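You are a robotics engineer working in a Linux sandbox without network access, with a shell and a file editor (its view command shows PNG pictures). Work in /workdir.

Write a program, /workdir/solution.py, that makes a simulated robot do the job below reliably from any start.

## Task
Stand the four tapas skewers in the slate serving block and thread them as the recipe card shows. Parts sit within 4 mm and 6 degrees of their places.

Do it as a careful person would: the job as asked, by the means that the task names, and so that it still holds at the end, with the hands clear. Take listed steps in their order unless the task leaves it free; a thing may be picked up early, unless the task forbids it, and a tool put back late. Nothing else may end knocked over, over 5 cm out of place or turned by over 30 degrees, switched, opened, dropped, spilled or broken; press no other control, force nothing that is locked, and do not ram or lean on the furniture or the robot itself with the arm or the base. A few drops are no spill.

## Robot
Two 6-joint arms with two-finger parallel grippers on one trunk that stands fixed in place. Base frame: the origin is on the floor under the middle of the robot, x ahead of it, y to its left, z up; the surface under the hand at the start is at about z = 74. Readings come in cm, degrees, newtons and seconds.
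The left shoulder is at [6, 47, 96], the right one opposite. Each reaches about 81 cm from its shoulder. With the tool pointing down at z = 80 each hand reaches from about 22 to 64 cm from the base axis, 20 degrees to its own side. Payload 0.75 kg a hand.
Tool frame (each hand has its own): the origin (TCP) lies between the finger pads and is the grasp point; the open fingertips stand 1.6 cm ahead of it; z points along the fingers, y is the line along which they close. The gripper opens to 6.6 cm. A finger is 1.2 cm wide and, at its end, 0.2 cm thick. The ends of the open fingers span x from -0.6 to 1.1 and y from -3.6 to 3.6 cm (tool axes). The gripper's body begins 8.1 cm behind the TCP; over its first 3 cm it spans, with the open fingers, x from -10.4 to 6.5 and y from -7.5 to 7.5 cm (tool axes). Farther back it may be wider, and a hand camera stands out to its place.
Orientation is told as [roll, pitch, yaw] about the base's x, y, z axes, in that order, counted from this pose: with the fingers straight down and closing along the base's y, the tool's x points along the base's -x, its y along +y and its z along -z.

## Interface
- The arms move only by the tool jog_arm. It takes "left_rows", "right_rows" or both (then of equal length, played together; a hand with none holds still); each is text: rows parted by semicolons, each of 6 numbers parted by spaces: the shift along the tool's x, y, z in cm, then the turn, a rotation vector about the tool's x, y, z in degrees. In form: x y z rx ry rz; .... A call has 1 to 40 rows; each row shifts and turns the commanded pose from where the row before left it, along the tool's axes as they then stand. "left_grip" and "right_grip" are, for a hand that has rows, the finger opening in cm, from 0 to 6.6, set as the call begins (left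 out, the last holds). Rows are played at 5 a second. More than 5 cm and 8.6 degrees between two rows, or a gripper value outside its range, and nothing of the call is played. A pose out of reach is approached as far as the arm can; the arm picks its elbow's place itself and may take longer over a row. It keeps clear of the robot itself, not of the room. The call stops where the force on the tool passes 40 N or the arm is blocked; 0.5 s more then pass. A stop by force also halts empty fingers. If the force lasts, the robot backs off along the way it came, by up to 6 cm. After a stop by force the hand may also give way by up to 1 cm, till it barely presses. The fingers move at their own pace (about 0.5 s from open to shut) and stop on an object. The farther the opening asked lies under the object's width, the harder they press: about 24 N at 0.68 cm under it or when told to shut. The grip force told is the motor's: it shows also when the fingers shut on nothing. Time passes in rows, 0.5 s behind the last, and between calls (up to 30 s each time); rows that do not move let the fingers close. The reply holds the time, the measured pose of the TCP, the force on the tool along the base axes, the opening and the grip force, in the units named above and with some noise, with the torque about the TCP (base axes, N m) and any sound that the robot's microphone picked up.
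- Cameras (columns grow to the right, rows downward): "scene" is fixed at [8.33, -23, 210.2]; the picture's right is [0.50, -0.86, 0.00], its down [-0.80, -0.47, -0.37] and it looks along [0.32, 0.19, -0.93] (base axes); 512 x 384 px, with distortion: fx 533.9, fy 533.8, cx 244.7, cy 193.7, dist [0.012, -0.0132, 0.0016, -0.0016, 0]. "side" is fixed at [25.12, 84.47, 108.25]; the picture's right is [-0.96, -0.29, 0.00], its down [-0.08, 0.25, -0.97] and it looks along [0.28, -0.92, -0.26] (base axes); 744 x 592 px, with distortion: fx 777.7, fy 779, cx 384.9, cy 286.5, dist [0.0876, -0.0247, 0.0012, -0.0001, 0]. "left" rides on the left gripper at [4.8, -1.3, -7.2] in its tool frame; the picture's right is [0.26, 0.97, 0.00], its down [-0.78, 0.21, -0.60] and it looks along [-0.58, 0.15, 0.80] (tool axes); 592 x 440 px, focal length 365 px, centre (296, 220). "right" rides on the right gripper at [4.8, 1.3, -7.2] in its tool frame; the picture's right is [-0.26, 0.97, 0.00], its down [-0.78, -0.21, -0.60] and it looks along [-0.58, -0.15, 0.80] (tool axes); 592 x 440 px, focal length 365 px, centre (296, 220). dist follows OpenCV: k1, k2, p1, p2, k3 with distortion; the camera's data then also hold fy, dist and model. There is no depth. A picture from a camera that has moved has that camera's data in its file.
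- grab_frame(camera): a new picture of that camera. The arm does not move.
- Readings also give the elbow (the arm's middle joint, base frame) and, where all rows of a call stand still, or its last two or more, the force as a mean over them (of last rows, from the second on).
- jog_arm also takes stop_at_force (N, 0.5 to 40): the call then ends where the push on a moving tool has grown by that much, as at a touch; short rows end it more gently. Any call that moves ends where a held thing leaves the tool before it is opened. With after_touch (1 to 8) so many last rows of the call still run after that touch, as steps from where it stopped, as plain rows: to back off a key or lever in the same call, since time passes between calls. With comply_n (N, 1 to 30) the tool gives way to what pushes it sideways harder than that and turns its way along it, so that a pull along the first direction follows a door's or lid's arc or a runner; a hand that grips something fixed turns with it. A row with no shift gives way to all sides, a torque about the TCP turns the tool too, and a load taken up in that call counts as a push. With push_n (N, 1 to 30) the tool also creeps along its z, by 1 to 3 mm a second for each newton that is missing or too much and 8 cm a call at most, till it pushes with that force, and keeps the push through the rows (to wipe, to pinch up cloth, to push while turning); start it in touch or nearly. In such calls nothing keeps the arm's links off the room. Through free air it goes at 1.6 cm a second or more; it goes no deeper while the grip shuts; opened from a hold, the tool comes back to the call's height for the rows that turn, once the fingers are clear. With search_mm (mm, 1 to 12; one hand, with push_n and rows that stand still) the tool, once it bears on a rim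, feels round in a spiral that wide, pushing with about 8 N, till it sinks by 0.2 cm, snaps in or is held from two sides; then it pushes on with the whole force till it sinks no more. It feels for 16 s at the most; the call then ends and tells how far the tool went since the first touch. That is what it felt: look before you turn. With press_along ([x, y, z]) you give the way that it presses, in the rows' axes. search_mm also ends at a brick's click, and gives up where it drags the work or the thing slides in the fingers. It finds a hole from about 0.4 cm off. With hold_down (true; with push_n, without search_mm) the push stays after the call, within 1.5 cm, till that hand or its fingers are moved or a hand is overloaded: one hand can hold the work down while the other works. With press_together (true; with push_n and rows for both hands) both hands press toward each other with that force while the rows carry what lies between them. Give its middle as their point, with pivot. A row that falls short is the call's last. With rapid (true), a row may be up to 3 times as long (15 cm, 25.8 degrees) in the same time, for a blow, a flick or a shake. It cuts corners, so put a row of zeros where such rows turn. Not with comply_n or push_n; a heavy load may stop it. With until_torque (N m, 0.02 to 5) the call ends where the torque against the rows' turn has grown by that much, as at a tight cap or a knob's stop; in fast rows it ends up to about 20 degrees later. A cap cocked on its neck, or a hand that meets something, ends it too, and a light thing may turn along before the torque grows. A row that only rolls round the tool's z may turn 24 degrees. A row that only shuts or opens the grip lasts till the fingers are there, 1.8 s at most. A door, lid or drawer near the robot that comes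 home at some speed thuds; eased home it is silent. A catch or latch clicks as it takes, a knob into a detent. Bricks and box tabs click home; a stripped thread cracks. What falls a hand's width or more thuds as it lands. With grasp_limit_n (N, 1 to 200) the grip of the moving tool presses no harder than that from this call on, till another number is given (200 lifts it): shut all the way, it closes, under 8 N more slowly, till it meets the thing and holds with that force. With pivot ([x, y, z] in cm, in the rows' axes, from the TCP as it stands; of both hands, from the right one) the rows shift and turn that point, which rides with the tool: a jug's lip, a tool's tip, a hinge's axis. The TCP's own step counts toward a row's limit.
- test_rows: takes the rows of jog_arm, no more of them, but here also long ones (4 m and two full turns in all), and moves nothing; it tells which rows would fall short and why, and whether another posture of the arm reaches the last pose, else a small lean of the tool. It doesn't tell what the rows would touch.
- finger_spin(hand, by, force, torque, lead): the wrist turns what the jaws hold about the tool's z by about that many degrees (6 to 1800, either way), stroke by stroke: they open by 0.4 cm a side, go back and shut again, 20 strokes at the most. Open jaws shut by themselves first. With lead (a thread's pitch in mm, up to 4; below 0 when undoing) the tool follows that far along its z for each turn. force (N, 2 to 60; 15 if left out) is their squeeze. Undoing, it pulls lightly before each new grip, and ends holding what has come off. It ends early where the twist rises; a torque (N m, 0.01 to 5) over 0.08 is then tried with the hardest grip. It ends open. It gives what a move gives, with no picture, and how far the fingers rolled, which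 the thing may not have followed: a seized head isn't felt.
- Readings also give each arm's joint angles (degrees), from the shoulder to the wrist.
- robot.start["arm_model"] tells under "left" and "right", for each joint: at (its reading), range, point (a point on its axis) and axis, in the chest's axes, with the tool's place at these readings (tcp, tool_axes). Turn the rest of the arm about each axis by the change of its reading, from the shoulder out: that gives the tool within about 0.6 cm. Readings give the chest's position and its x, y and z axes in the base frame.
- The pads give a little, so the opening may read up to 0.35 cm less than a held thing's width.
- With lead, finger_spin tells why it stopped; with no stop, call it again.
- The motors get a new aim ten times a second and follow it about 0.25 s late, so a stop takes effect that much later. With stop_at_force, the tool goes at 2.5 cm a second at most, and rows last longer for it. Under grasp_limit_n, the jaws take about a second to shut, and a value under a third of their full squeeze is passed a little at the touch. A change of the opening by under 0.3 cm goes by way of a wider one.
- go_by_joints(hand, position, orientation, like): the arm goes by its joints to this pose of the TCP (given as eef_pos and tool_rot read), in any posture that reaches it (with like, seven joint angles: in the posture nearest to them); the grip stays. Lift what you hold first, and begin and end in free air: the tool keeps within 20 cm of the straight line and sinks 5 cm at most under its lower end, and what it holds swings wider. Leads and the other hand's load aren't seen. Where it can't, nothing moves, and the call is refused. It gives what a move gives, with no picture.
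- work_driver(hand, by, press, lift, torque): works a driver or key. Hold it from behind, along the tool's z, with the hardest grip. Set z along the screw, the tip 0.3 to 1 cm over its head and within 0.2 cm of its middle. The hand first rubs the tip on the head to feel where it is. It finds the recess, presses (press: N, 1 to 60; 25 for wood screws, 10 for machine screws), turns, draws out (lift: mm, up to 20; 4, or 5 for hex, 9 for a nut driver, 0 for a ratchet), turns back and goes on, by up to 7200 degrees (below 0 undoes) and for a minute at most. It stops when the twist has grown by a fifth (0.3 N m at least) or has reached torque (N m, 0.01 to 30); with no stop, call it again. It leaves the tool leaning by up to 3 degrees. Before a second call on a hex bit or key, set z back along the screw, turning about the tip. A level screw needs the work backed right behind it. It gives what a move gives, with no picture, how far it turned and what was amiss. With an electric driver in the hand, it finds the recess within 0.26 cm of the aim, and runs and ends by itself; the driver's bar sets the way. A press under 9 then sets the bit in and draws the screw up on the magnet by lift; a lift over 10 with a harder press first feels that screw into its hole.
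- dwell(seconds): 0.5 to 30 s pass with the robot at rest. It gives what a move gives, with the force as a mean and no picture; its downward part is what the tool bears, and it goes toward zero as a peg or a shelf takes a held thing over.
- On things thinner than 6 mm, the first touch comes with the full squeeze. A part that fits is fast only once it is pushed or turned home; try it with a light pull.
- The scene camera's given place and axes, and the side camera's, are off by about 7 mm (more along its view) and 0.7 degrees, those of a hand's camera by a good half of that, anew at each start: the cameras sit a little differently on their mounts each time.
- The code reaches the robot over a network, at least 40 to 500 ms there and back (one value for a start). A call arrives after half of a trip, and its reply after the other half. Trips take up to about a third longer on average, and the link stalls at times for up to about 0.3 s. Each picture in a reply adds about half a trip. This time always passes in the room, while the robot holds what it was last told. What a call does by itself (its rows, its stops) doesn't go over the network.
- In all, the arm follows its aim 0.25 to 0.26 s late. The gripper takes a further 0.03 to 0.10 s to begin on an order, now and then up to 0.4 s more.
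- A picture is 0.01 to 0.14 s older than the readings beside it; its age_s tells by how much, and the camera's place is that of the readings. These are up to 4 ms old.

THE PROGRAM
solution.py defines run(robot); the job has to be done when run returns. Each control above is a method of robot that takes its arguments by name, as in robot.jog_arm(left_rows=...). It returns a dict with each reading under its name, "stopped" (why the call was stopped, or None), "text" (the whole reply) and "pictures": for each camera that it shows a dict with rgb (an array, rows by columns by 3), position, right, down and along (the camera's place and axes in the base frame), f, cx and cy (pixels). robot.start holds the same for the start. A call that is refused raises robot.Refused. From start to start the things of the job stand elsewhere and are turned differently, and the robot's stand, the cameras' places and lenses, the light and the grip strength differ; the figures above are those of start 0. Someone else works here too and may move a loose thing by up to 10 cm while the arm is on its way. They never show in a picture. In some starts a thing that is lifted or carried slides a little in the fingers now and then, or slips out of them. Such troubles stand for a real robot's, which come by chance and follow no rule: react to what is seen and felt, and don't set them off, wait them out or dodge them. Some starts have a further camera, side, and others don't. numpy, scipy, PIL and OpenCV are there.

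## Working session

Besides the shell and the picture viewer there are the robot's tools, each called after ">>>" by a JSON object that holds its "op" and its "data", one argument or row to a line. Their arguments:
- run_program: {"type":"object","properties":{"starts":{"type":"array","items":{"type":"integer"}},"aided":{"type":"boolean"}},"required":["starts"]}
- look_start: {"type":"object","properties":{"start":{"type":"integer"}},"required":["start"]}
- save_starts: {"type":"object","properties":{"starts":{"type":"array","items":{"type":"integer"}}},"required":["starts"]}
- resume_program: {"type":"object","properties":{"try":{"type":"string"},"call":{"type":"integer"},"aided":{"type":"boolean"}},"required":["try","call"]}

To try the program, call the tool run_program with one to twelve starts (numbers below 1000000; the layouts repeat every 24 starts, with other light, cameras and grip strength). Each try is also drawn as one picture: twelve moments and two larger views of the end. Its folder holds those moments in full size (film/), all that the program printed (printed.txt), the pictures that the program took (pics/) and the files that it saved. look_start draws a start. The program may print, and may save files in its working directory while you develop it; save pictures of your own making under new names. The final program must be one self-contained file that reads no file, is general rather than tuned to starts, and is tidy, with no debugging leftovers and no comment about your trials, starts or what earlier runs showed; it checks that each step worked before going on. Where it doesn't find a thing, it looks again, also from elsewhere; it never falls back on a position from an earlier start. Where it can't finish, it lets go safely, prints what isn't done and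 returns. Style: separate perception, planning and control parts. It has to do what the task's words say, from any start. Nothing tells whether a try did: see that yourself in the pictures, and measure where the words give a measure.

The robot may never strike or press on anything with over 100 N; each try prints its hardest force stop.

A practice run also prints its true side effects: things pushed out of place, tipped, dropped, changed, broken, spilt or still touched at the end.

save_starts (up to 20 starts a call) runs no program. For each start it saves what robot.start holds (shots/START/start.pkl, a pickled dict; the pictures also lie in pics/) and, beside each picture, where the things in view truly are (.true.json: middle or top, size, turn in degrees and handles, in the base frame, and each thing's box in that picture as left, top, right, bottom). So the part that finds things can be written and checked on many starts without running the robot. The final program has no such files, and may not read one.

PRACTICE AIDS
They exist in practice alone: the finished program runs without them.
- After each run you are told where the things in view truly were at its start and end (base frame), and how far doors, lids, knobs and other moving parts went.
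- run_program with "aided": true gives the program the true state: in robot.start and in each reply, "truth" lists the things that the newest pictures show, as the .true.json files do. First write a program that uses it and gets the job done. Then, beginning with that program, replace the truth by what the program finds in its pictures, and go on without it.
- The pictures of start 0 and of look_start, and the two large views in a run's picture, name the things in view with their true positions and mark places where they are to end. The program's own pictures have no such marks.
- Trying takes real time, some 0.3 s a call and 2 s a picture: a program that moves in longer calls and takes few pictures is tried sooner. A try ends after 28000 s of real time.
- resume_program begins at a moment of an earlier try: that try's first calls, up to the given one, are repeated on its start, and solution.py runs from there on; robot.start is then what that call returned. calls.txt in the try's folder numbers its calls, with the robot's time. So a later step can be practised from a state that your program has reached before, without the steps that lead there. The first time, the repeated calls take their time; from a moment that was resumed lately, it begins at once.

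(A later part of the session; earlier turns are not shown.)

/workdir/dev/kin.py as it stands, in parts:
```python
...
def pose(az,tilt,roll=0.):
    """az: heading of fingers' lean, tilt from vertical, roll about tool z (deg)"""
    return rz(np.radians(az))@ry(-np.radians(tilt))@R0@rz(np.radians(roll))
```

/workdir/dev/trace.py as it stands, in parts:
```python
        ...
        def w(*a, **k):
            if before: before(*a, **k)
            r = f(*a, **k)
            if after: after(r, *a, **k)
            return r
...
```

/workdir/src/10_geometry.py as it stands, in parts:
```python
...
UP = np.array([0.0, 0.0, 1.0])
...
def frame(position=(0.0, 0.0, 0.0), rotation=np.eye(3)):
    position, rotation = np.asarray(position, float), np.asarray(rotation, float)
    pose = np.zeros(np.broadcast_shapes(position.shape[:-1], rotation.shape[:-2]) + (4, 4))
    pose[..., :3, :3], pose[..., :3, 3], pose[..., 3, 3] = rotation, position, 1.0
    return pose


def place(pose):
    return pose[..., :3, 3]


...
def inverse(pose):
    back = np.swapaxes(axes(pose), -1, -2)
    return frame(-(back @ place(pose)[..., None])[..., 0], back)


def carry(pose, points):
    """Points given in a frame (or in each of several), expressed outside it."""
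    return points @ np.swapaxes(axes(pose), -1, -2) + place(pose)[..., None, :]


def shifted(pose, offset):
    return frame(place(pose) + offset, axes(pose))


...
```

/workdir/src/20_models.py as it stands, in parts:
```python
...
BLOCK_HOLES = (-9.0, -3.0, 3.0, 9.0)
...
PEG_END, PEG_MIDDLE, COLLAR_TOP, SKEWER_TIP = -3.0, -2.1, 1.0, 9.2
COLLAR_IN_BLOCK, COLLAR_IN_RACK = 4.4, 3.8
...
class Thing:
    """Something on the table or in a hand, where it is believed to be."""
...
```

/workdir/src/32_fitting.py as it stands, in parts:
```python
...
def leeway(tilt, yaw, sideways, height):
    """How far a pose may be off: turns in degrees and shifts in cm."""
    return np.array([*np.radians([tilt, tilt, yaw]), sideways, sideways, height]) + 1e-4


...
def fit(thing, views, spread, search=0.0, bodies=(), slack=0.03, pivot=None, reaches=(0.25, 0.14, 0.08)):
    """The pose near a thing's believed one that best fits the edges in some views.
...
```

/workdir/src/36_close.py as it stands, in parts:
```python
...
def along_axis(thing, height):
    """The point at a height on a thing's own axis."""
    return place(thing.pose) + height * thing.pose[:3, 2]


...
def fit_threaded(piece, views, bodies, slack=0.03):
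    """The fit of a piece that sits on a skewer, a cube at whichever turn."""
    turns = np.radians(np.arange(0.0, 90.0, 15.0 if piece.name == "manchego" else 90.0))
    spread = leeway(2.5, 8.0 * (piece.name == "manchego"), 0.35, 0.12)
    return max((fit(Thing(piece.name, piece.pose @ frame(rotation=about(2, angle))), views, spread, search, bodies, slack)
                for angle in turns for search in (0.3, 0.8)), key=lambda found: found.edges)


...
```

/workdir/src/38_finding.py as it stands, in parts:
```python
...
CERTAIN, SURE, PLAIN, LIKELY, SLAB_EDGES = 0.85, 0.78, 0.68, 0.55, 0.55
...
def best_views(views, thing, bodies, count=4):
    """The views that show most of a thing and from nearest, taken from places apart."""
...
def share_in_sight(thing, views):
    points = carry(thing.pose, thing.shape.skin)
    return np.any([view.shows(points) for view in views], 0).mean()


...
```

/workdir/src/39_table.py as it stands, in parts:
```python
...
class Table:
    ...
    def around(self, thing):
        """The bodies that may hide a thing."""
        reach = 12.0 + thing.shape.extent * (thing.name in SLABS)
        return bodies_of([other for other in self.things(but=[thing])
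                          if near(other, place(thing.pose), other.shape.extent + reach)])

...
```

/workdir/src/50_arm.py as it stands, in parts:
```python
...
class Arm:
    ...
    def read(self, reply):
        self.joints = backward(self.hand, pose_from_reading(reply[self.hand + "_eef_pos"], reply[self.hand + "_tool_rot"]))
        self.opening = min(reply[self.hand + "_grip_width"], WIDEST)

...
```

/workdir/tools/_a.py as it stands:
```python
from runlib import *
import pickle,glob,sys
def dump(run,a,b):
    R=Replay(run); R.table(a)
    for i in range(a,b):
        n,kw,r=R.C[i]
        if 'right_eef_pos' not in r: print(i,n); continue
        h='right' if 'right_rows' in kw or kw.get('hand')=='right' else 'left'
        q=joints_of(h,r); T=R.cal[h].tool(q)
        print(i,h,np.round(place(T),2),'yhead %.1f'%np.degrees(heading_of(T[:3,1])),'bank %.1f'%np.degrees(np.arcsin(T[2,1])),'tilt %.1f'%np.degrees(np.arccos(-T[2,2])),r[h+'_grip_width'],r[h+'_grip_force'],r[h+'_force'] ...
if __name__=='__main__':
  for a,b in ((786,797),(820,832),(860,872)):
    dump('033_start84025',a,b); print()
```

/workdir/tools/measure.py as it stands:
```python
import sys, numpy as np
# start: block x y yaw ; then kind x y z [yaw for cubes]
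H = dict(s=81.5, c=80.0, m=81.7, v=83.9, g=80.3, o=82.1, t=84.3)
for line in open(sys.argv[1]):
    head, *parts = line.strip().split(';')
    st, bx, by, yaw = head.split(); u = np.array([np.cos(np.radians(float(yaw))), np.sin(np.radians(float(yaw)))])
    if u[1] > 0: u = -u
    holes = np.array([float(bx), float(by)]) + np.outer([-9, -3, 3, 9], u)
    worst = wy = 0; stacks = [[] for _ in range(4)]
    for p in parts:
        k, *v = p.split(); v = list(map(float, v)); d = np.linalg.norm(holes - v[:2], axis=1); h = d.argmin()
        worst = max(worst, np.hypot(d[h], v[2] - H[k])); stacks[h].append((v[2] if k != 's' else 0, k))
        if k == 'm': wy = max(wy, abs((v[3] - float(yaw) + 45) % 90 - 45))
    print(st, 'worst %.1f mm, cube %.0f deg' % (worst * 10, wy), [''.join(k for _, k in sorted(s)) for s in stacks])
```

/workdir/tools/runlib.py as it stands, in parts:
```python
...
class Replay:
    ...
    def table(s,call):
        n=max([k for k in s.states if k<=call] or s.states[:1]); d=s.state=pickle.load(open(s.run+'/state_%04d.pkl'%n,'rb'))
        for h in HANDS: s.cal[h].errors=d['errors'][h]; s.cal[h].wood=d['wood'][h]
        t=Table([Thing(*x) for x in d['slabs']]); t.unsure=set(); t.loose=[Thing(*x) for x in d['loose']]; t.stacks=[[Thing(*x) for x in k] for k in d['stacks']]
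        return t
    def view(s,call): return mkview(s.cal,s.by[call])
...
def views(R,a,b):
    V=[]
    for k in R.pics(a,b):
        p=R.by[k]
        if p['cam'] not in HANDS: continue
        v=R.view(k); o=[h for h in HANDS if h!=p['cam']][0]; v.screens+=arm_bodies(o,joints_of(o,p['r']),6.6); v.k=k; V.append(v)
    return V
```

```bash
cd /workdir && cat > tools/end034.txt <<'E'
96005 52.3 2.8 93;s 52.9 -6.2 81.5;c 51.7 11.8 80;m 51.8 11.9 81.7 3;v 51.8 11.9 83.9;s 52.1 5.8 81.5;g 52.1 5.7 80.3;o 52.1 5.7 82.1;t 52.8 -6.2 84.3;s 52.5 -0.2 81.5;c 52.5 -0.2 80;m 52.4 -0.1 81.7 5;v 52.4 -0.2 83.9;s 51.8 11.8 81.5;g 52.9 -6.2 80.3;o 52.9 -6.1 82.1
96010 43.0 -1.4 -143;s 45.4 0.4 81.5;c 50.1 3.9 80;m 50.2 4.0 81.7 -54;v 40.6 -3.1 83.9;s 35.8 -6.9 81.5;g 45.4 0.4 80.3;o 45.3 0.3 82.1;t 45.5 0.5 84.3;s 50.2 4.0 81.5;c 40.6 -3.1 80;m 40.6 -3.3 81.7 127;v 50.3 4.0 83.9;s 40.7 -3.2 81.5;g 35.7 -6.9 80.3;o 35.7 -6.9 82.1
96000 59.1 4.5 114;s 55.4 12.8 81.5;c 60.3 1.9 80;m 60.5 1.8 81.7 29;v 55.4 12.9 83.9;s 60.4 1.8 81.5;g 57.8 7.3 80.3;o 62.9 -3.7 82.1;t 62.8 -3.7 84.3;s 57.9 7.3 81.5;c 55.4 12.8 80;m 55.5 12.8 81.7 115;v 60.4 1.8 83.9;s 62.8 -3.7 81.5;g 62.8 -3.6 80.3;o 57.8 7.3 82.1
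96002 58.5 9.9 172;s 61.4 9.5 81.5;c 61.3 9.5 80;m 61.5 9.5 81.7 172;v 61.4 9.5 83.9;s 67.4 8.6 81.5;g 67.3 8.6 80.3;o 55.5 10.4 82.1;t 67.4 8.6 84.3;s 49.5 11.3 81.5;c 49.5 11.4 80;m 49.6 11.2 81.7 169;v 49.5 11.2 83.9;s 55.4 10.3 81.5;g 55.3 10.3 80.3;o 67.4 8.5 82.1
96015 59.1 7.8 -44;s 65.3 1.6 81.5;c 61.2 5.8 80;m 52.6 14.2 81.7 -46;v 61.4 5.7 83.9;s 61.3 5.7 81.5;g 65.3 1.6 80.3;o 56.9 9.9 82.1;t 65.1 1.7 84.3;s 56.9 9.9 81.5;c 52.7 14.1 80;m 61.4 5.7 81.7 -129;v 52.7 14.2 83.9;s 52.6 14.1 81.5;g 57.0 9.8 80.3;o 65.2 1.6 82.1
96012 55.3 0.2 -133;s 53.3 -2.0 81.5;c 61.4 6.8 80;m 53.2 -2.0 81.7 49;v 61.5 6.7 83.9;s 49.2 -6.4 81.5;g 57.3 2.4 80.3;o 49.3 -6.4 82.1;t 57.3 2.4 84.3;s 61.5 6.8 81.5;c 53.3 -2.1 80;m 61.4 6.8 81.7 46;v 53.2 -1.9 83.9;s 57.3 2.4 81.5;g 49.2 -6.3 80.3;o 57.4 2.4 82.1
96001 58.8 -8.7 24;s 56.1 -10.0 81.5;c 56.1 -10.0 80;m 67.0 -5.1 81.7 -68;v 67.2 -5.0 83.9;s 50.7 -12.4 81.5;g 50.7 -12.4 80.3;o 61.6 -7.6 82.1;t 50.6 -12.5 84.3;s 67.1 -5.1 81.5;c 67.1 -5.0 80;m 56.1 -10.1 81.7 -156;v 56.0 -10.1 83.9;s 61.6 -7.5 81.5;g 61.7 -7.5 80.3;o 50.6 -12.4 82.1
96008 36.3 -16.3 -90;s 36.4 -7.3 81.5;c 36.5 -7.2 80;m 36.4 -7.4 81.7 -93;v 36.4 -7.4 83.9;s 36.3 -25.3 81.5;g 36.2 -25.3 80.3;o 36.3 -25.4 82.1;t 36.3 -13.4 84.3;s 36.3 -13.3 81.5;c 36.3 -19.2 80;m 36.4 -19.2 81.7 175;v 36.3 -19.3 83.9;s 36.3 -19.3 81.5;g 36.3 -13.4 80.3;o 36.2 -13.4 82.1
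96039 59.1 7.8 -44;s 65.6 1.5 81.5;c 52.6 14.1 80;m 52.6 14.2 81.7 -44;v 61.4 5.6 83.9;s 61.3 5.6 81.5;g 65.5 1.4 80.3;o 56.8 9.9 82.1;t 65.4 1.5 84.3;s 56.9 9.9 81.5;c 61.2 5.6 80;m 61.2 5.6 81.7 -135;v 52.7 14.2 83.9;s 52.6 14.1 81.5;g 56.8 9.9 80.3;o 65.6 1.5 82.1
96026 58.5 9.9 172;s 55.5 10.3 81.5;c 61.4 9.6 80;m 61.3 9.5 81.7 172;v 61.4 9.4 83.9;s 61.4 9.5 81.5;g 67.3 8.5 80.3;o 55.5 10.3 82.1;t 67.4 8.5 84.3;s 67.4 8.5 81.5;c 49.5 11.2 80;m 49.6 11.3 81.7 172;v 49.5 11.1 83.9;s 49.5 11.2 81.5;g 55.5 10.3 80.3;o 67.5 8.5 82.1
84015 59.1 7.8 -44;s 65.5 1.5 81.5;c 61.3 5.8 80;m 52.7 14.1 81.7 -44;v 61.3 5.8 83.9;s 61.3 5.7 81.5;g 65.6 1.5 80.3;o 56.9 9.9 82.1;t 65.5 1.5 84.3;s 56.9 9.9 81.5;c 52.7 14.1 80;m 61.2 5.8 81.7 -134;v 52.7 14.1 83.9;s 52.7 14.1 81.5;g 56.9 9.8 80.3;o 65.5 1.6 82.1
96016 51.2 -19.1 -87;s 51.3 -22.2 81.5;c 51.2 -22.1 80;m 50.6 -10.1 81.7 3;v 51.3 -22.2 83.9;s 51.7 -28.1 81.5;g 50.9 -16.2 80.3;o 51.6 -28.0 82.1;t 51.0 -16.1 84.3;s 51.0 -16.2 81.5;c 50.6 -10.3 80;m 51.4 -22.1 81.7 2;v 50.8 -10.3 83.9;s 50.7 -10.2 81.5;g 51.6 -28.1 80.3;o 51.0 -16.2 82.1
E
python3 tools/measure.py tools/end034.txt
cat > tools/t_lean.py <<'E'
from runlib import *
import re, copy
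END={}
for line in open('/workdir/tools/end034.txt'):
    head,*parts=line.strip().split(';'); st,bx,by,yaw=head.split()
    u=np.array([np.cos(np.radians(float(yaw))),np.sin(np.radians(float(yaw)))]); u=-u if u[1]>0 else u
    holes=np.array([float(bx),float(by)])+np.outer([-9,-3,3,9],u); E={}
    for p in parts:
        k,*v=p.split(); v=np.array(v[:2],float); h=np.linalg.norm(holes-v,axis=1).argmin(); E[k if k not in 'vt' else 'top',h]=v-holes[h]
    END['034_start'+st]=E
def anchored(view,t):
    f=fit(t.block,[view],leeway(0.3,0.3,0.25,0.15),0.5,t.around(t.block),0.0)
    v=copy.copy(view); v.q=f.edges; v.n=share_in_sight(t.block,[view])
    if f.edges>SLAB_EDGES: v.pose=t.block.pose@inverse(f.pose)@view.pose
    return v
def lean(s): return np.round(s[:2,2]*8.3,2)
for run in sys.argv[1:]:
    R=Replay(run); L=open(R.run+'/notes.txt').read().split('\n')
    call,n=[(int(m[1]),int(m[2])) for m in (re.match(r'(\d+) update (\d+)',l) for l in L) if m][-1]
    t=R.table(call); V=views(R,call-40,call)[-n:]; A=[anchored(v,t) for v in V]
    print(run,call,n,[('%.2f'%v.q,np.round(carry(v.pose@inverse(w.pose),place(t.block.pose)[None]+10*UP)[0]-place(t.block.pose)-10*UP,2)[:2].tolist()) for v,w in zip(A,V)])
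    for h,st in enumerate(t.stacks):
        if len(st)<4: continue
        s,top=st[0],st[-1]; hole=t.block.pose@frame((BLOCK_HOLES[h],0,COLLAR_IN_BLOCK)); foot=frame(place(hole)+PEG_MIDDLE*UP); out=[]
        for W in (V,A):
            b=t.around(s); W1=best_views(W,s,b)
            g=Thing('skewer',shifted(s.pose,place(foot)-along_axis(s,PEG_MIDDLE)))
            f=fit(g,W1,leeway(2.5,0,0.04,0.1),0.35,b,0.03,foot,(0.12,0.1,0.07))
            b=t.around(top); p=fit_threaded(top,best_views(W,top,b),b)
            out+=['| sk',lean(f.pose),'%.2f'%f.edges,'top',np.round(place(p.pose)-place(hole),2)[:2]]
        E=END.get(run,{})
        print(' ',h,'TRUE sk',np.round(E.get(('s',h),np.zeros(2)*np.nan)*1.5,2),'top',np.round(E.get(('top',h),np.zeros(2)*np.nan),2),'| now',lean(s.pose),*out)
E
./py tools/t_lean.py 034_start{96015,96005,96010,96000,96002,96012,84015,96016}
```

```text
96005 worst 1.6 mm, cube 2 deg ['scmv', 'sgo', 'scmv', 'sgot']
96010 worst 1.5 mm, cube 1 deg ['scmv', 'sgot', 'scmv', 'sgo']
96000 worst 1.8 mm, cube 5 deg ['scmv', 'sgo', 'scmv', 'sgot']
96002 worst 2.6 mm, cube 3 deg ['scmv', 'sgo', 'scmv', 'sgot']
96015 worst 5.0 mm, cube 5 deg ['scmv', 'sgo', 'scmv', 'sgot']
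96012 worst 1.4 mm, cube 2 deg ['scmv', 'sgot', 'scmv', 'sgo']
96001 worst 1.9 mm, cube 2 deg ['scmv', 'sgo', 'scmv', 'sgot']
96008 worst 2.2 mm, cube 5 deg ['scmv', 'sgot', 'scmv', 'sgo']
96039 worst 1.8 mm, cube 1 deg ['scmv', 'sgo', 'scmv', 'sgot']
96026 worst 1.9 mm, cube 0 deg ['scmv', 'sgo', 'scmv', 'sgot']
84015 worst 1.0 mm, cube 0 deg ['scmv', 'sgo', 'scmv', 'sgot']
96016 worst 2.3 mm, cube 1 deg ['scmv', 'sgot', 'scmv', 'sgo']
034_start96015 987 6 [('0.97', [-0.0, -0.05]), ('0.98', [0.04, -0.05]), ('0.91', [0.04, -0.03]), ('0.96', [-0.02, 0.03]), ('0.97', [0.0, 0.01]), ('0.96', [0.01, 0.04])]
  0 TRUE sk [-0.04  0.07] top [0.07 0.15] | now [0.05 0.04] | sk [0.04 0.  ] 0.83 top [0.09 0.13] | sk [0.04 0.01] 0.81 top [0.11 0.11]
  1 TRUE sk [-0.06  0.02] top [nan nan] | now [0.05 0.07] | sk [0.01 0.02] 0.87 top [-0.13  0.05] | sk [0.01 0.01] 0.87 top [-0.11  0.01]
  2 TRUE sk [ 0.06 -0.02] top [ 0.14 -0.02] | now [0.15 0.05] | sk [ 0.12 -0.01] 0.86 top [0.2  0.03] | sk [ 0.11 -0.01] 0.83 top [0.22 0.  ]
  3 TRUE sk [-0.41  0.08] top [-0.47  0.15] | now [-0.04  0.01] | sk [-0.31  0.1 ] 0.79 top [-0.28  0.23] | sk [-0.31  0.11] 0.79 top [-0.27  0.23]
034_start96005 902 5 [('0.96', [-0.04, 0.02]), ('0.97', [0.01, 0.04]), ('0.87', [0.05, 0.02]), ('0.98', [-0.03, -0.01]), ('0.98', [0.02, -0.01])]
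  0 TRUE sk [-0.04  0.02] top [-0.03  0.11] | now [-0.02 -0.03] | sk [-0.   -0.04] 0.84 top [0.09 0.1 ] | sk [0.02 0.  ] 0.85 top [0.07 0.11]
  1 TRUE sk [-0.06  0.01] top [nan nan] | now [ 0.02 -0.04] | sk [-0.02 -0.04] 0.80 top [0.16 0.12] | sk [ 0.02 -0.02] 0.80 top [0.15 0.13]
  2 TRUE sk [ 0.06 -0.01] top [-0.06 -0.  ] | now [ 0.03 -0.01] | sk [ 0.01 -0.02] 0.87 top [-0.08 -0.01] | sk [ 0.04 -0.01] 0.87 top [-0.08  0.01]
  3 TRUE sk [ 0.19 -0.02] top [ 0.03 -0.01] | now [ 0.09 -0.07] | sk [ 0.05 -0.04] 0.81 top [ 0.   -0.13] | sk [ 0.03 -0.02] 0.82 top [-0.01 -0.12]
034_start96010 717 5 [('0.94', [-0.11, 0.03]), ('0.97', [0.04, 0.03]), ('0.98', [0.04, -0.03]), ('0.97', [0.01, -0.01]), ('0.94', [0.0, -0.03])]
  0 TRUE sk [ 0.02 -0.02] top [ 0.11 -0.02] | now [ 0.07 -0.11] | sk [-0.01 -0.04] 0.88 top [0.02 0.08] | sk [-0.01 -0.03] 0.85 top [0.04 0.06]
  1 TRUE sk [ 0.01 -0.01] top [0.1  0.09] | now [0.04 0.05] | sk [0.01 0.02] 0.73 top [0.12 0.13] | sk [-0.03  0.03] 0.72 top [0.12 0.14]
  2 TRUE sk [0.14 0.01] top [-0.    0.11] | now [0.08 0.02] | sk [0.17 0.1 ] 0.83 top [-0.07  0.1 ] | sk [0.12 0.17] 0.84 top [-0.06  0.11]
  3 TRUE sk [-0.02 -0.13] top [nan nan] | now [0.19 0.15] | sk [0.06 0.24] 0.61 top [0.01 0.01] | sk [0.09 0.24] 0.67 top [0.02 0.02]
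034_start96000 801 5 [('0.96', [-0.01, 0.08]), ('0.69', [0.04, 0.02]), ('0.97', [0.03, -0.06]), ('0.93', [-0.01, 0.02]), ('0.97', [-0.01, -0.04])]
  0 TRUE sk [-0.06  0.12] top [-0.04  0.18] | now [-0.18 -0.53] | sk [-0.2  -0.34] 0.30 top [0.   0.15] | sk [-0.16 -0.46] 0.23 top [0.02 0.13]
  1 TRUE sk [0.03 0.09] top [nan nan] | now [ 0.04 -0.  ] | sk [-0. -0.] 0.73 top [-0.08 -0.05] | sk [0.02 0.02] 0.73 top [-0.06 -0.05]
  2 TRUE sk [0.12 0.06] top [0.08 0.04] | now [0.13 0.01] | sk [ 0.08 -0.  ] 0.85 top [ 0.11 -0.01] | sk [0.09 0.02] 0.83 top [ 0.1  -0.01]
  3 TRUE sk [0.06 0.03] top [0.04 0.02] | now [ 0.06 -0.02] | sk [ 0.05 -0.03] 0.82 top [ 0.11 -0.09] | sk [ 0.05 -0.  ] 0.86 top [ 0.14 -0.07]
034_start96002 888 5 [('0.92', [0.03, 0.02]), ('0.97', [0.01, -0.03]), ('0.97', [-0.01, -0.03]), ('0.95', [-0.02, -0.02]), ('0.93', [0.01, 0.07])]
  0 TRUE sk [-0.13  0.22] top [-0.09  0.05] | now [0.01 0.04] | sk [-0.03  0.01] 0.74 top [-0.08  0.04] | sk [-0.02  0.03] 0.73 top [-0.07  0.03]
  1 TRUE sk [-0.19 -0.03] top [nan nan] | now [0.03 0.05] | sk [-0.01  0.03] 0.84 top [-0.08  0.09] | sk [0.02 0.1 ] 0.80 top [-0.08  0.09]
  2 TRUE sk [-0.11  0.03] top [-0.07  0.02] | now [0.12 0.09] | sk [0.09 0.07] 0.72 top [0.03 0.09] | sk [0.09 0.08] 0.73 top [0.02 0.08]
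  3 TRUE sk [-0.02 -0.07] top [-0.01 -0.05] | now [0.03 0.05] | sk [0.06 0.04] 0.78 top [0.2  0.03] | sk [0.03 0.05] 0.77 top [0.2  0.03]
034_start96012 800 5 [('0.97', [0.05, 0.03]), ('0.91', [-0.01, -0.02]), ('0.94', [-0.01, -0.07]), ('0.96', [0.01, -0.04]), ('0.96', [0.02, 0.07])]
  0 TRUE sk [0.09 0.03] top [ 0.06 -0.08] | now [-0.04 -0.02] | sk [-0.02 -0.09] 0.81 top [ 0.08 -0.13] | sk [ 0.03 -0.01] 0.83 top [ 0.1  -0.12]
  1 TRUE sk [-0.07  0.01] top [-0.05  0.01] | now [ 0.04 -0.06] | sk [-0.01 -0.01] 0.76 top [-0.06 -0.15] | sk [-0.   -0.04] 0.80 top [-0.05 -0.16]
  2 TRUE sk [ 0.07 -0.01] top [-0.05  0.09] | now [ 0.17 -0.26] | sk [ 0.02 -0.05] 0.84 top [-0.03  0.08] | sk [ 0.02 -0.06] 0.86 top [-0.03  0.08]
  3 TRUE sk [ 0.06 -0.03] top [nan nan] | now [ 0.03 -0.09] | sk [ 0.03 -0.09] 0.80 top [ 0.01 -0.17] | sk [ 0.03 -0.06] 0.82 top [ 0.01 -0.15]
034_start84015 849 5 [('0.95', [0.05, -0.03]), ('0.97', [0.04, -0.0]), ('0.97', [-0.0, -0.07]), ('0.92', [-0.03, 0.09]), ('0.89', [0.02, 0.0])]
  0 TRUE sk [0.11 0.07] top [0.07 0.05] | now [0.07 0.14] | sk [0.05 0.1 ] 0.86 top [0.02 0.11] | sk [0.08 0.1 ] 0.85 top [0.04 0.07]
  1 TRUE sk [-0.06  0.02] top [nan nan] | now [0.02 0.1 ] | sk [-0.01  0.05] 0.84 top [0.05 0.22] | sk [0.   0.03] 0.82 top [0.06 0.19]
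  2 TRUE sk [ 0.06 -0.02] top [0.04 0.08] | now [0.12 0.1 ] | sk [0.07 0.05] 0.86 top [0.01 0.14] | sk [0.09 0.05] 0.82 top [0.01 0.14]
  3 TRUE sk [-0.11 -0.07] top [-0.07 -0.05] | now [ 0.   -0.02] | sk [ 0. -0.] 0.82 top [0.02 0.09] | sk [-0.    0.02] 0.82 top [0.01 0.1 ]
034_start96016 639 5 [('0.96', [-0.04, 0.06]), ('0.94', [-0.01, 0.01]), ('0.95', [0.01, -0.02]), ('0.97', [0.01, -0.05]), ('0.57', [0.3, 0.01])]
  0 TRUE sk [-0.04 -0.13] top [ 0.07 -0.19] | now [0.02 0.01] | sk [0.02 0.01] 0.00 top [ 0.06 -0.09] | sk [0.02 0.01] 0.00 top [ 0.12 -0.07]
  1 TRUE sk [-0.06 -0.14] top [-0.04  0.  ] | now [0.08 0.38] | sk [-0.01  0.25] 0.63 top [0.02 0.01] | sk [0.11 0.13] 0.69 top [0.06 0.05]
  2 TRUE sk [-0.09 -0.16] top [-0.06 -0.1 ] | now [-0.    0.01] | sk [0.01 0.09] 0.63 top [-0.05 -0.05] | sk [-0.01  0.08] 0.64 top [ 0.01 -0.03]
  3 TRUE sk [ 0.04 -0.02] top [nan nan] | now [-0.03  0.01] | sk [-0.07 -0.03] 0.70 top [-0.02 -0.05] | sk [ 0.17 -0.02] 0.75 top [ 0.05 -0.06]
```

```bash
cd /workdir && grep -nE "^(BORE|PLAY|LIKELY|RELEASE|PEG_MIDDLE|COLLAR_TOP|SKEWER_TIP).*=|PLAY *[,=]|LIKELY.*=" src/*.py | head; cat > tools/_b.py <<'E'
from _a import *
for run,a,b in (('034_start96002',590,600),('034_start96015',698,708),('034_start96010',641,651),('034_start96000',692,702),('034_start96000',676,686),('034_start96015',637,647),('034_start96015',669,679),('034_start96005',778,788),('034_start96005',852,862)):
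    print(run); dump(run,a,b)
E
./py tools/_b.py | grep -v grab_frame; grep -E "^(7[0-3][0-9]) " runs/034_start96000/notes.txt | cut -c1-150
```

```text
src/20_models.py:20:BORE, PLAY = 0.39, 0.25
src/38_finding.py:9:CERTAIN, SURE, PLAIN, LIKELY, SLAB_EDGES = 0.85, 0.78, 0.68, 0.55, 0.55
034_start96002
590 left [60.06 10.42 85.88] yhead 73.9 bank -0.2 tilt 30.9 3.92 0.0 [-6.0, 3.8, 1.1] [-37.  49. -34.  10.  47. -29.] 
592 left [60.87 10.42 84.01] yhead 74.3 bank -0.0 tilt 29.8 3.92 0.1 [-6.1, 4.5, -0.2] [-36.  53. -38.  10.  48. -28.] 
593 left [61.52 10.33 82.74] yhead 74.6 bank -0.1 tilt 29.7 3.92 0.1 [-5.0, 3.6, 0.6] [-36.  56. -41.  10.  48. -28.] 
594 left [61.69 10.31 82.75] yhead 74.5 bank 0.1 tilt 29.9 1.96 19.2 [-4.2, 3.1, 1.9] [-36.  56. -42.  10.  48. -28.] 
595 left [61.5  10.4  82.84] yhead 82.2 bank -0.4 tilt 30.1 1.96 19.2 [3.5, -1.3, 1.2] [-37.  57. -43.  14.  51. -38.] 
596 left [61.49 10.51 82.86] yhead 82.3 bank -0.6 tilt 30.1 1.96 19.1 [9.1, -6.0, -2.6] [-37.  57. -43.  14.  51. -38.] 
597 left [61.49 10.52 82.91] yhead 82.4 bank -0.4 tilt 30.2 1.96 19.0 [11.4, -7.5, -3.2] [-37.  57. -43.  14.  51. -39.] 
598 left [61.16 10.21 82.88] yhead 82.1 bank -0.7 tilt 29.9 2.97 0.1 [6.5, -5.1, -2.0] [-37.  57. -42.  14.  51. -38.] 
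599 left [60.95 10.09 91.1 ] yhead 81.8 bank 0.2 tilt 29.5 2.97 0.0 [1.7, -1.1, -2.5] [-37.  53. -51.  12.  63. -34.] 
034_start96015
698 left [59.49  6.91 85.63] yhead 61.2 bank -0.0 tilt 35.3 4.24 0.1 [-5.5, 5.4, 0.7] [-37.  50. -34.   5.  40. -15.] 
700 left [60.4   6.43 83.81] yhead 61.3 bank 0.3 tilt 35.0 4.24 0.1 [-5.9, 4.3, -0.1] [-37.  55. -39.   5.  41. -15.] 
701 left [61.22  6.1  82.79] yhead 61.3 bank 0.1 tilt 34.7 4.24 0.1 [-5.8, 5.1, 0.2] [-37.  58. -44.   4.  43. -14.] 
702 left [61.24  6.09 82.79] yhead 61.3 bank -0.0 tilt 34.7 2.03 17.3 [-4.3, 2.1, 1.1] [-37.  58. -44.   4.  43. -14.] 
703 left [61.41  6.23 83.94] yhead 45.8 bank -0.1 tilt 35.4 2.03 17.5 [-2.0, 0.6, -1.3] [-33.  57. -44. -12.  43.  14.] 
704 left [61.06  6.45 82.87] yhead 45.9 bank -0.3 tilt 33.8 2.03 17.4 [-3.6, 1.4, 1.8] [-33.  58. -44. -12.  44.  13.] 
705 left [61.12  6.33 83.2 ] yhead 45.6 bank -0.3 tilt 34.0 2.03 17.2 [0.4, -0.8, -2.1] [-33.  58. -44. -12.  44.  14.] 
706 left [61.05  6.18 83.26] yhead 45.5 bank -0.1 tilt 34.0 3.03 0.0 [3.9, -2.0, -0.6] [-34.  58. -44. -12.  44.  13.] 
707 left [61.26  6.3  92.37] yhead 46.4 bank 0.2 tilt 35.8 3.03 0.1 [-2.2, 1.3, -2.6] [-34.  52. -50. -10.  54.  11.] 
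034_start96010
641 left [50.8   4.77 86.  ] yhead 30.4 bank 0.0 tilt 20.2 3.94 0.0 [-4.2, 4.7, 0.6] [-42.  47. -32.  -7.  59.  23.] 
643 left [50.87  4.24 84.16] yhead 30.9 bank -0.2 tilt 19.6 3.94 0.1 [-3.8, 4.5, -0.2] [-42.  50. -34.  -7.  59.  22.] 
644 left [51.18  3.67 82.7 ] yhead 30.9 bank -0.1 tilt 19.9 3.94 0.1 [-5.8, 5.1, 1.6] [-42.  52. -36.  -7.  58.  22.] 
645 left [51.38  3.56 82.8 ] yhead 30.6 bank 0.0 tilt 20.4 1.99 19.3 [0.4, 0.6, 1.6] [-42.  52. -36.  -7.  57.  23.] 
646 left [51.21  3.87 82.92] yhead 36.8 bank -0.2 tilt 20.2 1.99 19.0 [7.1, -5.6, -1.9] [-43.  51. -34.  -4.  56.  15.] 
647 left [51.12  3.94 82.93] yhead 36.7 bank -0.3 tilt 19.8 1.99 19.3 [2.9, -2.6, -3.2] [-43.  51. -34.  -4.  57.  15.] 
648 left [51.1   3.94 83.14] yhead 36.7 bank -0.3 tilt 19.5 1.99 19.7 [4.0, -2.9, -1.7] [-43.  51. -35.  -4.  57.  15.] 
649 left [51.07  3.96 83.14] yhead 36.7 bank -0.3 tilt 19.5 2.99 0.0 [3.5, -4.4, -0.4] [-43.  51. -34.  -4.  57.  15.] 
650 left [51.05  3.91 91.29] yhead 36.8 bank 0.0 tilt 20.0 2.99 0.0 [1.9, -2.8, -1.9] [-43.  46. -41.  -3.  68.  14.] 
034_start96000
692 left [54.67 13.49 88.58] yhead 60.1 bank -0.1 tilt 15.0 3.56 0.0 [-2.5, 0.8, 0.0] [-35.  42. -30.   2.  62.  -6.] 
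694 left [55.13 13.43 86.45] yhead 60.0 bank -0.0 tilt 15.0 3.56 0.1 [-0.6, 0.5, 0.3] [-35.  45. -30.   2.  60.  -6.] 
695 left [55.47 13.29 85.11] yhead 59.9 bank 0.2 tilt 15.1 3.56 0.1 [-3.8, 2.4, 0.2] [-35.  46. -31.   2.  58.  -6.] 
696 left [55.55 13.21 85.11] yhead 60.0 bank 0.1 tilt 15.4 1.9 18.7 [-0.2, 0.3, 2.0] [-35.  46. -31.   2.  58.  -6.] 
697 left [55.08 13.3  85.43] yhead 59.9 bank -0.0 tilt 15.0 1.9 18.0 [7.1, -4.3, -1.2] [-35.  45. -29.   2.  58.  -6.] 
698 left [54.81 13.28 85.39] yhead 59.8 bank 0.1 tilt 14.5 1.9 18.3 [-0.2, -1.2, 0.0] [-36.  45. -29.   2.  59.  -6.] 
699 left [54.88 13.16 85.23] yhead 59.8 bank 0.1 tilt 14.7 1.9 18.2 [-4.8, 3.7, 0.6] [-36.  46. -29.   2.  58.  -6.] 
700 left [54.88 13.15 85.24] yhead 59.7 bank -0.0 tilt 14.7 2.9 0.0 [0.3, -0.8, 0.7] [-36.  46. -29.   2.  58.  -6.] 
701 left [54.77 13.14 91.52] yhead 59.4 bank -0.1 tilt 14.6 2.9 0.1 [0.6, -0.1, -1.6] [-36.  42. -36.   2.  68.  -5.] 
034_start96000
676 left [54.9  13.92 86.18] yhead 32.3 bank -0.1 tilt 14.6 3.88 0.0 [-4.8, 2.8, 0.2] [-32.  45. -30.  -7.  62.  28.] 
678 left [55.15 13.14 84.21] yhead 32.8 bank -0.1 tilt 14.9 3.88 0.0 [-4.7, 3.4, 0.3] [-33.  48. -32.  -7.  60.  27.] 
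679 left [55.63 12.88 82.77] yhead 32.6 bank 0.1 tilt 15.0 3.88 0.0 [-4.7, 2.8, 0.4] [-33.  50. -33.  -7.  59.  27.] 
680 left [55.72 12.77 82.77] yhead 32.3 bank 0.2 tilt 15.4 2.08 17.5 [-1.4, -0.6, 1.3] [-33.  50. -33.  -7.  58.  28.] 
681 left [55.66 12.87 83.29] yhead 24.6 bank 0.6 tilt 15.5 2.08 17.7 [-1.1, -0.1, -1.4] [-32.  50. -34.  -9.  60.  37.] 
682 left [55.35 13.01 82.84] yhead 24.4 bank -0.0 tilt 14.5 2.08 17.4 [-5.2, 3.8, 0.2] [-32.  51. -34.  -9.  61.  37.] 
683 left [55.49 12.93 83.1 ] yhead 24.2 bank 0.3 tilt 14.9 2.08 17.8 [2.9, -2.0, -1.2] [-32.  50. -34.  -9.  61.  37.] 
684 left [55.49 12.91 83.15] yhead 24.2 bank 0.3 tilt 15.0 3.07 0.1 [7.0, -4.0, -1.7] [-32.  50. -34.  -9.  61.  37.] 
685 left [55.18 12.82 91.32] yhead 24.8 bank -0.1 tilt 14.9 3.07 0.1 [1.1, -1.1, -2.2] [-33.  46. -41.  -8.  73.  34.] 
034_start96015
637 left [59.63  7.57 85.49] yhead 45.6 bank -0.1 tilt 34.7 3.69 0.0 [-4.0, 3.9, 0.2] [-33.  50. -33. -13.  40.  15.] 
639 left [60.66  6.78 83.96] yhead 45.6 bank -0.1 tilt 34.8 3.69 0.0 [-6.8, 3.9, 0.6] [-33.  55. -39. -12.  42.  14.] 
640 left [61.3   6.3  82.73] yhead 45.4 bank 0.3 tilt 35.0 3.69 0.0 [-6.9, 3.9, 0.3] [-33.  58. -43. -12.  42.  14.] 
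641 left [61.38  6.23 82.72] yhead 45.4 bank 0.2 tilt 35.1 2.03 19.8 [-4.0, 2.2, 0.7] [-33.  58. -44. -12.  42.  14.] 
642 left [61.05  6.44 82.94] yhead 45.8 bank -0.2 tilt 34.7 2.03 20.2 [8.4, -5.6, -2.3] [-33.  57. -42. -12.  42.  14.] 
643 left [61.34  6.28 82.9 ] yhead 45.8 bank 0.1 tilt 36.2 2.03 19.6 [2.6, -2.0, 0.2] [-33.  57. -41. -12.  40.  14.] 
644 left [61.26  6.26 83.57] yhead 45.9 bank 0.3 tilt 36.6 2.03 20.1 [6.3, -4.6, -1.6] [-34.  56. -40. -12.  39.  14.] 
645 left [61.25  6.23 83.61] yhead 46.0 bank 0.2 tilt 36.7 3.02 0.0 [8.3, -5.1, -2.2] [-34.  56. -40. -12.  39.  14.] 
646 left [61.15  6.22 90.97] yhead 45.8 bank -0.0 tilt 34.4 3.02 0.0 [1.6, -0.1, -1.5] [-34.  54. -51. -10.  55.  11.] 
034_start96015
669 left [59.83  7.52 85.47] yhead 44.8 bank -0.4 tilt 34.8 3.69 0.0 [-6.5, 3.8, 0.2] [-33.  51. -34. -14.  41.  16.] 
671 left [60.77  6.68 84.14] yhead 45.3 bank 0.3 tilt 34.8 3.69 0.0 [-6.4, 4.7, 0.5] [-33.  55. -40. -12.  42.  14.] 
672 left [61.31  6.13 82.79] yhead 45.2 bank -0.1 tilt 34.9 3.69 0.1 [-6.0, 4.4, 1.2] [-33.  58. -44. -12.  43.  15.] 
673 left [61.36  6.1  82.85] yhead 45.3 bank -0.0 tilt 35.1 1.99 19.7 [-5.6, 2.6, 0.7] [-33.  58. -44. -12.  42.  14.] 
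674 left [61.36  6.05 83.05] yhead 45.7 bank -0.2 tilt 35.6 1.99 19.2 [9.4, -5.3, -0.8] [-34.  58. -43. -12.  42.  14.] 
675 left [61.35  6.05 83.08] yhead 45.7 bank -0.2 tilt 35.6 1.99 19.5 [5.3, -3.8, -2.1] [-34.  58. -43. -12.  42.  14.] 
676 left [61.28  6.12 82.96] yhead 45.7 bank -0.4 tilt 35.4 1.99 19.4 [7.6, -4.3, -1.0] [-34.  58. -43. -13.  42.  14.] 
677 left [61.22  6.11 82.93] yhead 45.7 bank -0.5 tilt 35.2 2.97 0.1 [3.7, -2.5, -1.6] [-34.  58. -43. -13.  42.  14.] 
678 left [61.21  6.26 91.24] yhead 45.7 bank -0.3 tilt 34.5 2.97 0.1 [1.8, -1.2, -1.3] [-33.  54. -52. -11.  55.  12.] 
034_start96005
778 left [51.22 11.48 86.44] yhead 92.7 bank -0.1 tilt 10.2 3.72 0.2 [1.0, -1.3, 2.2] [-41.  46. -32.   8.  69. -47.] 
780 left [51.75 11.68 84.03] yhead 93.4 bank -0.1 tilt 10.1 3.72 0.1 [0.1, -0.2, 0.9] [-40.  48. -32.   8.  67. -48.] 
781 left [51.84 11.61 82.64] yhead 93.5 bank 0.2 tilt 9.7 3.72 0.0 [-5.0, 2.6, 1.0] [-40.  50. -33.   8.  66. -48.] 
782 left [51.88 11.53 82.66] yhead 93.7 bank -0.1 tilt 9.8 2.03 18.0 [-5.1, 3.9, 0.4] [-40.  50. -33.   8.  66. -48.] 
783 left [51.87 11.54 82.83] yhead 93.3 bank 0.0 tilt 9.8 2.03 18.3 [4.7, -3.2, -2.5] [-40.  49. -33.   8.  66. -48.] 
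784 left [51.86 11.5  82.9 ] yhead 93.4 bank -0.1 tilt 9.8 2.03 18.7 [1.6, -2.8, -1.8] [-40.  49. -33.   8.  66. -48.] 
785 left [51.82 11.53 82.92] yhead 93.4 bank 0.0 tilt 9.6 2.03 18.1 [0.4, -0.2, -1.1] [-40.  49. -33.   8.  66. -48.] 
786 left [51.76 11.59 82.99] yhead 93.4 bank 0.1 tilt 9.5 3.04 0.1 [-3.3, 3.0, -0.8] [-40.  49. -33.   8.  67. -48.] 
787 left [51.77 11.63 91.3 ] yhead 93.5 bank -0.3 tilt 10.0 3.04 0.0 [0.2, -0.8, -2.9] [-40.  44. -40.   8.  78. -46.] 
034_start96005
852 left [51.41 12.37 86.23] yhead 10.1 bank -0.5 tilt 15.1 3.97 0.1 [-4.9, 4.4, 0.6] [-34.  43. -26. -12.  63.  49.] 
854 left [51.67 11.94 84.19] yhead 10.1 bank -0.3 tilt 14.9 3.97 0.0 [-5.6, 3.1, -0.4] [-34.  45. -27. -12.  61.  49.] 
855 left [52.   11.3  83.13] yhead 10.9 bank 1.0 tilt 15.6 3.97 0.0 [0.6, 0.3, 1.8] [-35.  46. -26. -11.  59.  48.] 
856 left [51.81 11.28 82.83] yhead 10.7 bank 0.6 tilt 15.2 1.98 18.6 [-3.6, 2.0, 1.0] [-35.  47. -27. -11.  59.  48.] 
857 left [51.49 11.34 83.3 ] yhead 3.4 bank -0.4 tilt 14.9 1.98 18.8 [-5.7, 3.1, 0.6] [-34.  47. -29. -13.  63.  56.] 
858 left [51.78 11.22 83.32] yhead 3.5 bank 0.4 tilt 15.4 1.98 18.5 [2.7, -0.9, -0.9] [-34.  47. -29. -13.  62.  56.] 
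859 left [51.77 11.47 83.19] yhead 3.8 bank 0.2 tilt 15.2 1.98 19.2 [6.8, -5.1, -0.6] [-34.  47. -28. -13.  62.  56.] 
860 left [51.73 11.5  83.22] yhead 3.9 bank 0.1 tilt 15.2 2.94 0.0 [4.4, -3.1, -1.3] [-34.  47. -28. -13.  62.  56.] 
861 left [51.62 11.57 91.49] yhead 3.6 bank -0.4 tilt 14.5 2.94 0.0 [0.8, 0.1, -2.6] [-34.  43. -37. -11.  75.  53.] 
701  righted True
701 === reseat 1 tomato [57.86  7.41 84.2 ] t1 h0 left cost 1.7 lean 30 drop 0.0 open 4.4
707  tip 0.84 [0.05 0.02 0.04] t0.5 3 
707  close tomato skewer t0.5 off [ 0.15 -0.14  0.  ] 
707 === reseat 2 olive [60.49  1.95 83.91] t1 h0 right cost 6.2 lean 50 drop 0.0 open 3.6
714  tip 0.95 [0.06 0.02 0.05] t0.7 3 
714  close olive skewer t0.7 off [ 0.07 -0.01  0.  ] 
714 === reseat 3 tomato [63.   -3.55 84.17] t1 h0 right cost 3.9 lean 45 drop 0.0 open 4.4
720  tip 0.92 [-0.05 -0.01  0.08] t0.1 3 
720  close tomato skewer t0.1 off [0.15 0.06 0.  ] 
735  seated 0.86 olive [-0.71 -0.   -0.13] t4.9  4 
735  seated 0.81 skewer [ 0.02 -0.11 -0.04] t4.2  2 
735  seated 0.91 manchego [-0.53  0.3  -0.04] t5.2 yaw -20.7 4 
735  seated 0.81 tomato [-0.13  0.12  0.01] t0.5  4 
735  seated 0.75 skewer [ 0.03  0.01 -0.09] t0.2  4 
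735  seated 0.88 olive [ 0.07  0.03 -0.09] t0.6  4 
735  seated 0.94 manchego [ 0.01  0.01 -0.03] t0.7 yaw 4.2 4 
735  seated 0.86 tomato [-0.04 -0.1  -0.13] t0.9  4 
735  seated 0.85 skewer [-0.04 -0.02 -0.09] t0.4  4 
735 update 5 views; missing {} stacks [4, 4, 4, 4] blk [59.15  4.66 74.  ] []
735 === reseat 0 manchego [54.94 13.16 81.7 ] t5 h94 left cost 5.3 lean 20 drop 0.0 open 3.9
```

```bash
cd /workdir && cat src/45_grasps.py; sed -n 1,30p src/20_models.py
```

```text
# =============================================================================
# Planning: grasps, and moves of one thing from where it is to where it belongs
# =============================================================================

BACK_OFF, RELEASE = 7.0, 0.9
PAD_MIDDLE, FINGERTIP = 0.3, 1.66
TIGHTEST = 0.05
ANY_TURN, QUARTER_TURNS = np.radians(np.arange(0.0, 360.0, 10.0)), np.radians(np.arange(0.0, 360.0, 90.0))

# A place for a thing: its pose there, the turns about its own axis that will do, how far above the pose
# the straight way in begins and the thing may be let go, what is around, and the block's hole if it is one.
Berth = namedtuple("Berth", "pose turns entry highest_release room hole")
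# How to pick: how much wider than the thing the fingers open, how far past its middle they reach,
# the step between the poses that are tried and how far the hand banks, both in degrees.
Style = namedtuple("Style", "cost spare depth step banks")
PICK_STYLES = (Style(0.0, 1.6, 0.8, 5.0, (0.0,)),
               Style(2.0, 0.8, 0.4, 2.5, (-8.0, 0.0, 8.0)),
               Style(5.0, 0.6, 0.15, 1.25, (-15.0, -8.0, 0.0, 8.0, 15.0)))
LEVEL_STYLES = tuple(style._replace(banks=(0.0,)) for style in PICK_STYLES)
Pick = namedtuple("Pick", "cost tool grip opening")
Placing = namedtuple("Placing", "cost pose drop")
Move = namedtuple("Move", "cost thing hand pick berth way")


def backed(tools, distance):
    return tools @ frame(np.multiply.outer(distance, -UP))


def crowding(gaps):
    return np.where(gaps > TIGHTEST, 2.0 * excess(1.3 - gaps, 1.0), np.inf)


def hold_tools(thing, headings, leans, banks, deepest):
    """Tool poses that have a thing between the fingertips, which stay above its underside."""
    half = thing.shape.parts[0].corners.max(0)
    beneath = min(half[0], half[2]) - 0.25 - 0.5 * np.abs(np.sin(leans)) - (half[0] + 0.4) * np.abs(np.sin(banks))
    ahead = np.minimum(np.maximum(beneath / np.cos(leans), 0.35), deepest)
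    grasp = np.stack([np.full(len(leans), PAD_MIDDLE), np.zeros(len(leans)), FINGERTIP - ahead], -1)
    tools = frame(place(thing.pose), leaning(headings, leans, banks)) @ frame(-grasp)
    return shifted(tools, np.multiply.outer(np.maximum(ahead * np.cos(leans) - beneath, 0.0), UP))


def picks_in_style(calibration, room, thing, style):
    """The best way to pick a thing up for each way that it can sit in the hand."""
    lying = is_lying(thing)
    square, askew = np.radians(np.arange(0.0, 360.0, 2 * style.step)), [0.0]
    if thing.name == "manchego" or lying:
        square = own_heading(thing) + QUARTER_TURNS
        askew = np.radians(np.arange(-30.0, 30.1, 1.5 * style.step))
    square, askew, leans, banks = (grid.ravel() for grid in np.meshgrid(
        square, askew, np.radians(np.arange(-55.0, 55.1, style.step)), np.radians(style.banks)))
    tools = hold_tools(thing, square + askew, leans, banks, style.depth)
    grips = inverse(hold_tools(thing, square, leans, 0.0 * banks, style.depth)) @ thing.pose
    half = thing.shape.parts[0].corners.max(0)
    openings = style.spare + 2 * (half.max() if lying else half[0]) + 2.0 * np.abs(np.sin(askew))
    if thing.name == "manchego":
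        openings += 2.0 * np.abs(np.sin(banks))
    cost = (style.cost + strain(calibration, tools) + (leans / 0.7) ** 2 + (askew / 0.2) ** 2 + (banks / 0.2) ** 2
            + 0.2 * strain(calibration, backed(tools, BACK_OFF)) + 0.2 * strain(calibration, shifted(tools, 2.0 * UP)))
    for failed in thing.failed_picks:
        cost += 3.0 * (np.sum(axes(tools) * axes(failed), (1, 2)) > 1.0 + 2.0 * np.cos(np.radians(25)))
    if thing.name == "skewer":
        cost[np.abs(grips[:, 1, 2]) > 0.3] = np.inf
    worst = np.zeros(len(cost))
    for distance in (0.0, 1.0, 2.5, 4.5, BACK_OFF):
        left = np.isfinite(cost + worst)
        if left.any():
            worst[left] = np.maximum(worst[left], crowding(room.clearance(
                calibration.hand, backed(tools[left], distance), openings[left])))
    cost, best = cost + worst, {}
    for index in np.argsort(cost)[:np.isfinite(cost).sum()]:
        best.setdefault(tuple(np.round(grips[index, :3, 2] * 15.0) + 0.0), index)
    return [Pick(cost[index], tools[index], grips[index], openings[index]) for index in best.values()]


def picks(calibration, room, thing, styles):
    """Ways to pick a thing up; the more cramped styles are tried where the others give no good way."""
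    found = []
    for style in styles:
        if not any(pick.cost < style.cost + 3.0 for pick in found):
            found += picks_in_style(calibration, room, thing, style)
    return found


def following(tool, before, after):
    """A tool pose, planned for a thing as it seemed to lie before, for where it has been seen since."""
    swing = about(2, off_square(own_heading(after) - own_heading(before)))
    return frame(place(after.pose), swing) @ frame(-place(before.pose)) @ tool


def placings(calibration, name, grips, berth):
    """The best way to bring a thing into a berth, or None, for each way that it sits in the hand."""
    hand, poses = calibration.hand, berth.pose @ frame(rotation=about(2, berth.turns))
    if name != "skewer":
        poses = np.concatenate([poses, poses @ frame(rotation=about(0, np.pi))])
    owner, poses = np.repeat(np.arange(len(grips)), len(poses)), np.tile(poses, (len(grips), 1, 1))
    tools = poses @ inverse(np.array(grips))[owner]
    sensible = (tools[:, 2, 2] < -np.cos(np.radians(68))) & (np.abs(tools[:, 2, 1]) < 0.35)
    owner, poses, tools = owner[sensible], poses[sensible], tools[sensible]
    width = 2 * SHAPES[name].parts[0].corners[:, 0].max()
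    worst, cost, drops = np.zeros(len(tools)), np.full(len(tools), np.inf), np.zeros(len(tools))
    for height in np.append(np.linspace(berth.entry, 0.4, int(berth.entry / 1.2) + 2), 0.0):
        here = np.where(np.isfinite(worst), strain(calibration, shifted(tools, height * UP)), np.inf)
        left = np.isfinite(here)
        if left.any():
            here[left] += crowding(np.minimum(*(berth.room.clearance(hand, shifted(tools[left], height * UP), opening)
                                                for opening in (width, width + RELEASE))))
        worst = np.maximum(worst, here)
        if height <= berth.highest_release:
            better = worst + 1.2 * height + 1.5 * (height > 0.0) < cost
            cost[better], drops[better] = (worst + 1.2 * height + 1.5 * (height > 0.0))[better], height
    cost += (np.arccos(np.minimum(-tools[:, 2, 2], 1.0)) / 0.7) ** 2
    best = [None] * len(grips)
    for index in np.argsort(cost)[:np.isfinite(cost).sum()]:
        best[owner[index]] = best[owner[index]] or Placing(cost[index], poses[index], drops[index])
    return best


def cost_of(option):
    return option.cost


def cheapest(options):
    return min((option for option in options if option is not None), key=cost_of, default=None)


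def pick_options(calibrations, things, thing, styles=PICK_STYLES):
    """By hand, the ways to pick up one of some things."""
    room = Room(things)
    return {hand: picks(calibrations[hand], room, thing, styles) for hand in HANDS if within_reach(hand, thing.pose)}


def within_reach(hand, pose):
    return np.linalg.norm((place(pose) - SHOULDER[hand])[:2]) < LONGEST_SPAN + HAND_LENGTH


def direct_move(calibrations, thing, options, berth):
    """The best move of a thing straight into a berth, by one of its picks; None if there is none."""
    moves = []
    for hand, choices in options.items():
        if choices and within_reach(hand, berth.pose):
            ways = placings(calibrations[hand], thing.name, [pick.grip for pick in choices], berth)
            moves += [Move(pick.cost + way.cost, thing, hand, pick, berth, way)
                      for pick, way in zip(choices, ways) if way]
    return cheapest(moves)


# =============================================================================
# Models: the recipe, the things on the table and the gripper
# =============================================================================

TABLE = 74.0
# The card's steps 2 to 5: one layer after another, each from the leftmost hole to the rightmost.
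RECIPE = (("skewer", "skewer", "skewer", "skewer"),
          ("chorizo", "gherkin", "chorizo", "gherkin"),
          ("manchego", "onion", "manchego", "onion"),
          ("olive", "tomato", "olive", "tomato"))
PIECES = ("chorizo", "gherkin", "manchego", "onion", "olive", "tomato")
SLABS = ("card", "block", "rack", "board")
BLOCK_HOLES = (-9.0, -3.0, 3.0, 9.0)
RACK_HOLES = (-6.3, -2.1, 2.1, 6.3)
# Heights on a skewer count from the middle of its collar.
PEG_END, PEG_MIDDLE, COLLAR_TOP, SKEWER_TIP = -3.0, -2.1, 1.0, 9.2
COLLAR_IN_BLOCK, COLLAR_IN_RACK = 4.4, 3.8
BORE, PLAY = 0.39, 0.25


def ring(radius, height=0.0, count=32):
    angles = np.arange(count) * 2 * np.pi / count
    return np.stack([radius * np.cos(angles), radius * np.sin(angles), np.full(count, height)], -1)


def square(half, height, rounding):
    """Corners of a square with rounded corners."""
    quarter = ring(rounding, height, 16)[:5] + [half - rounding, half - rounding, 0.0]
```

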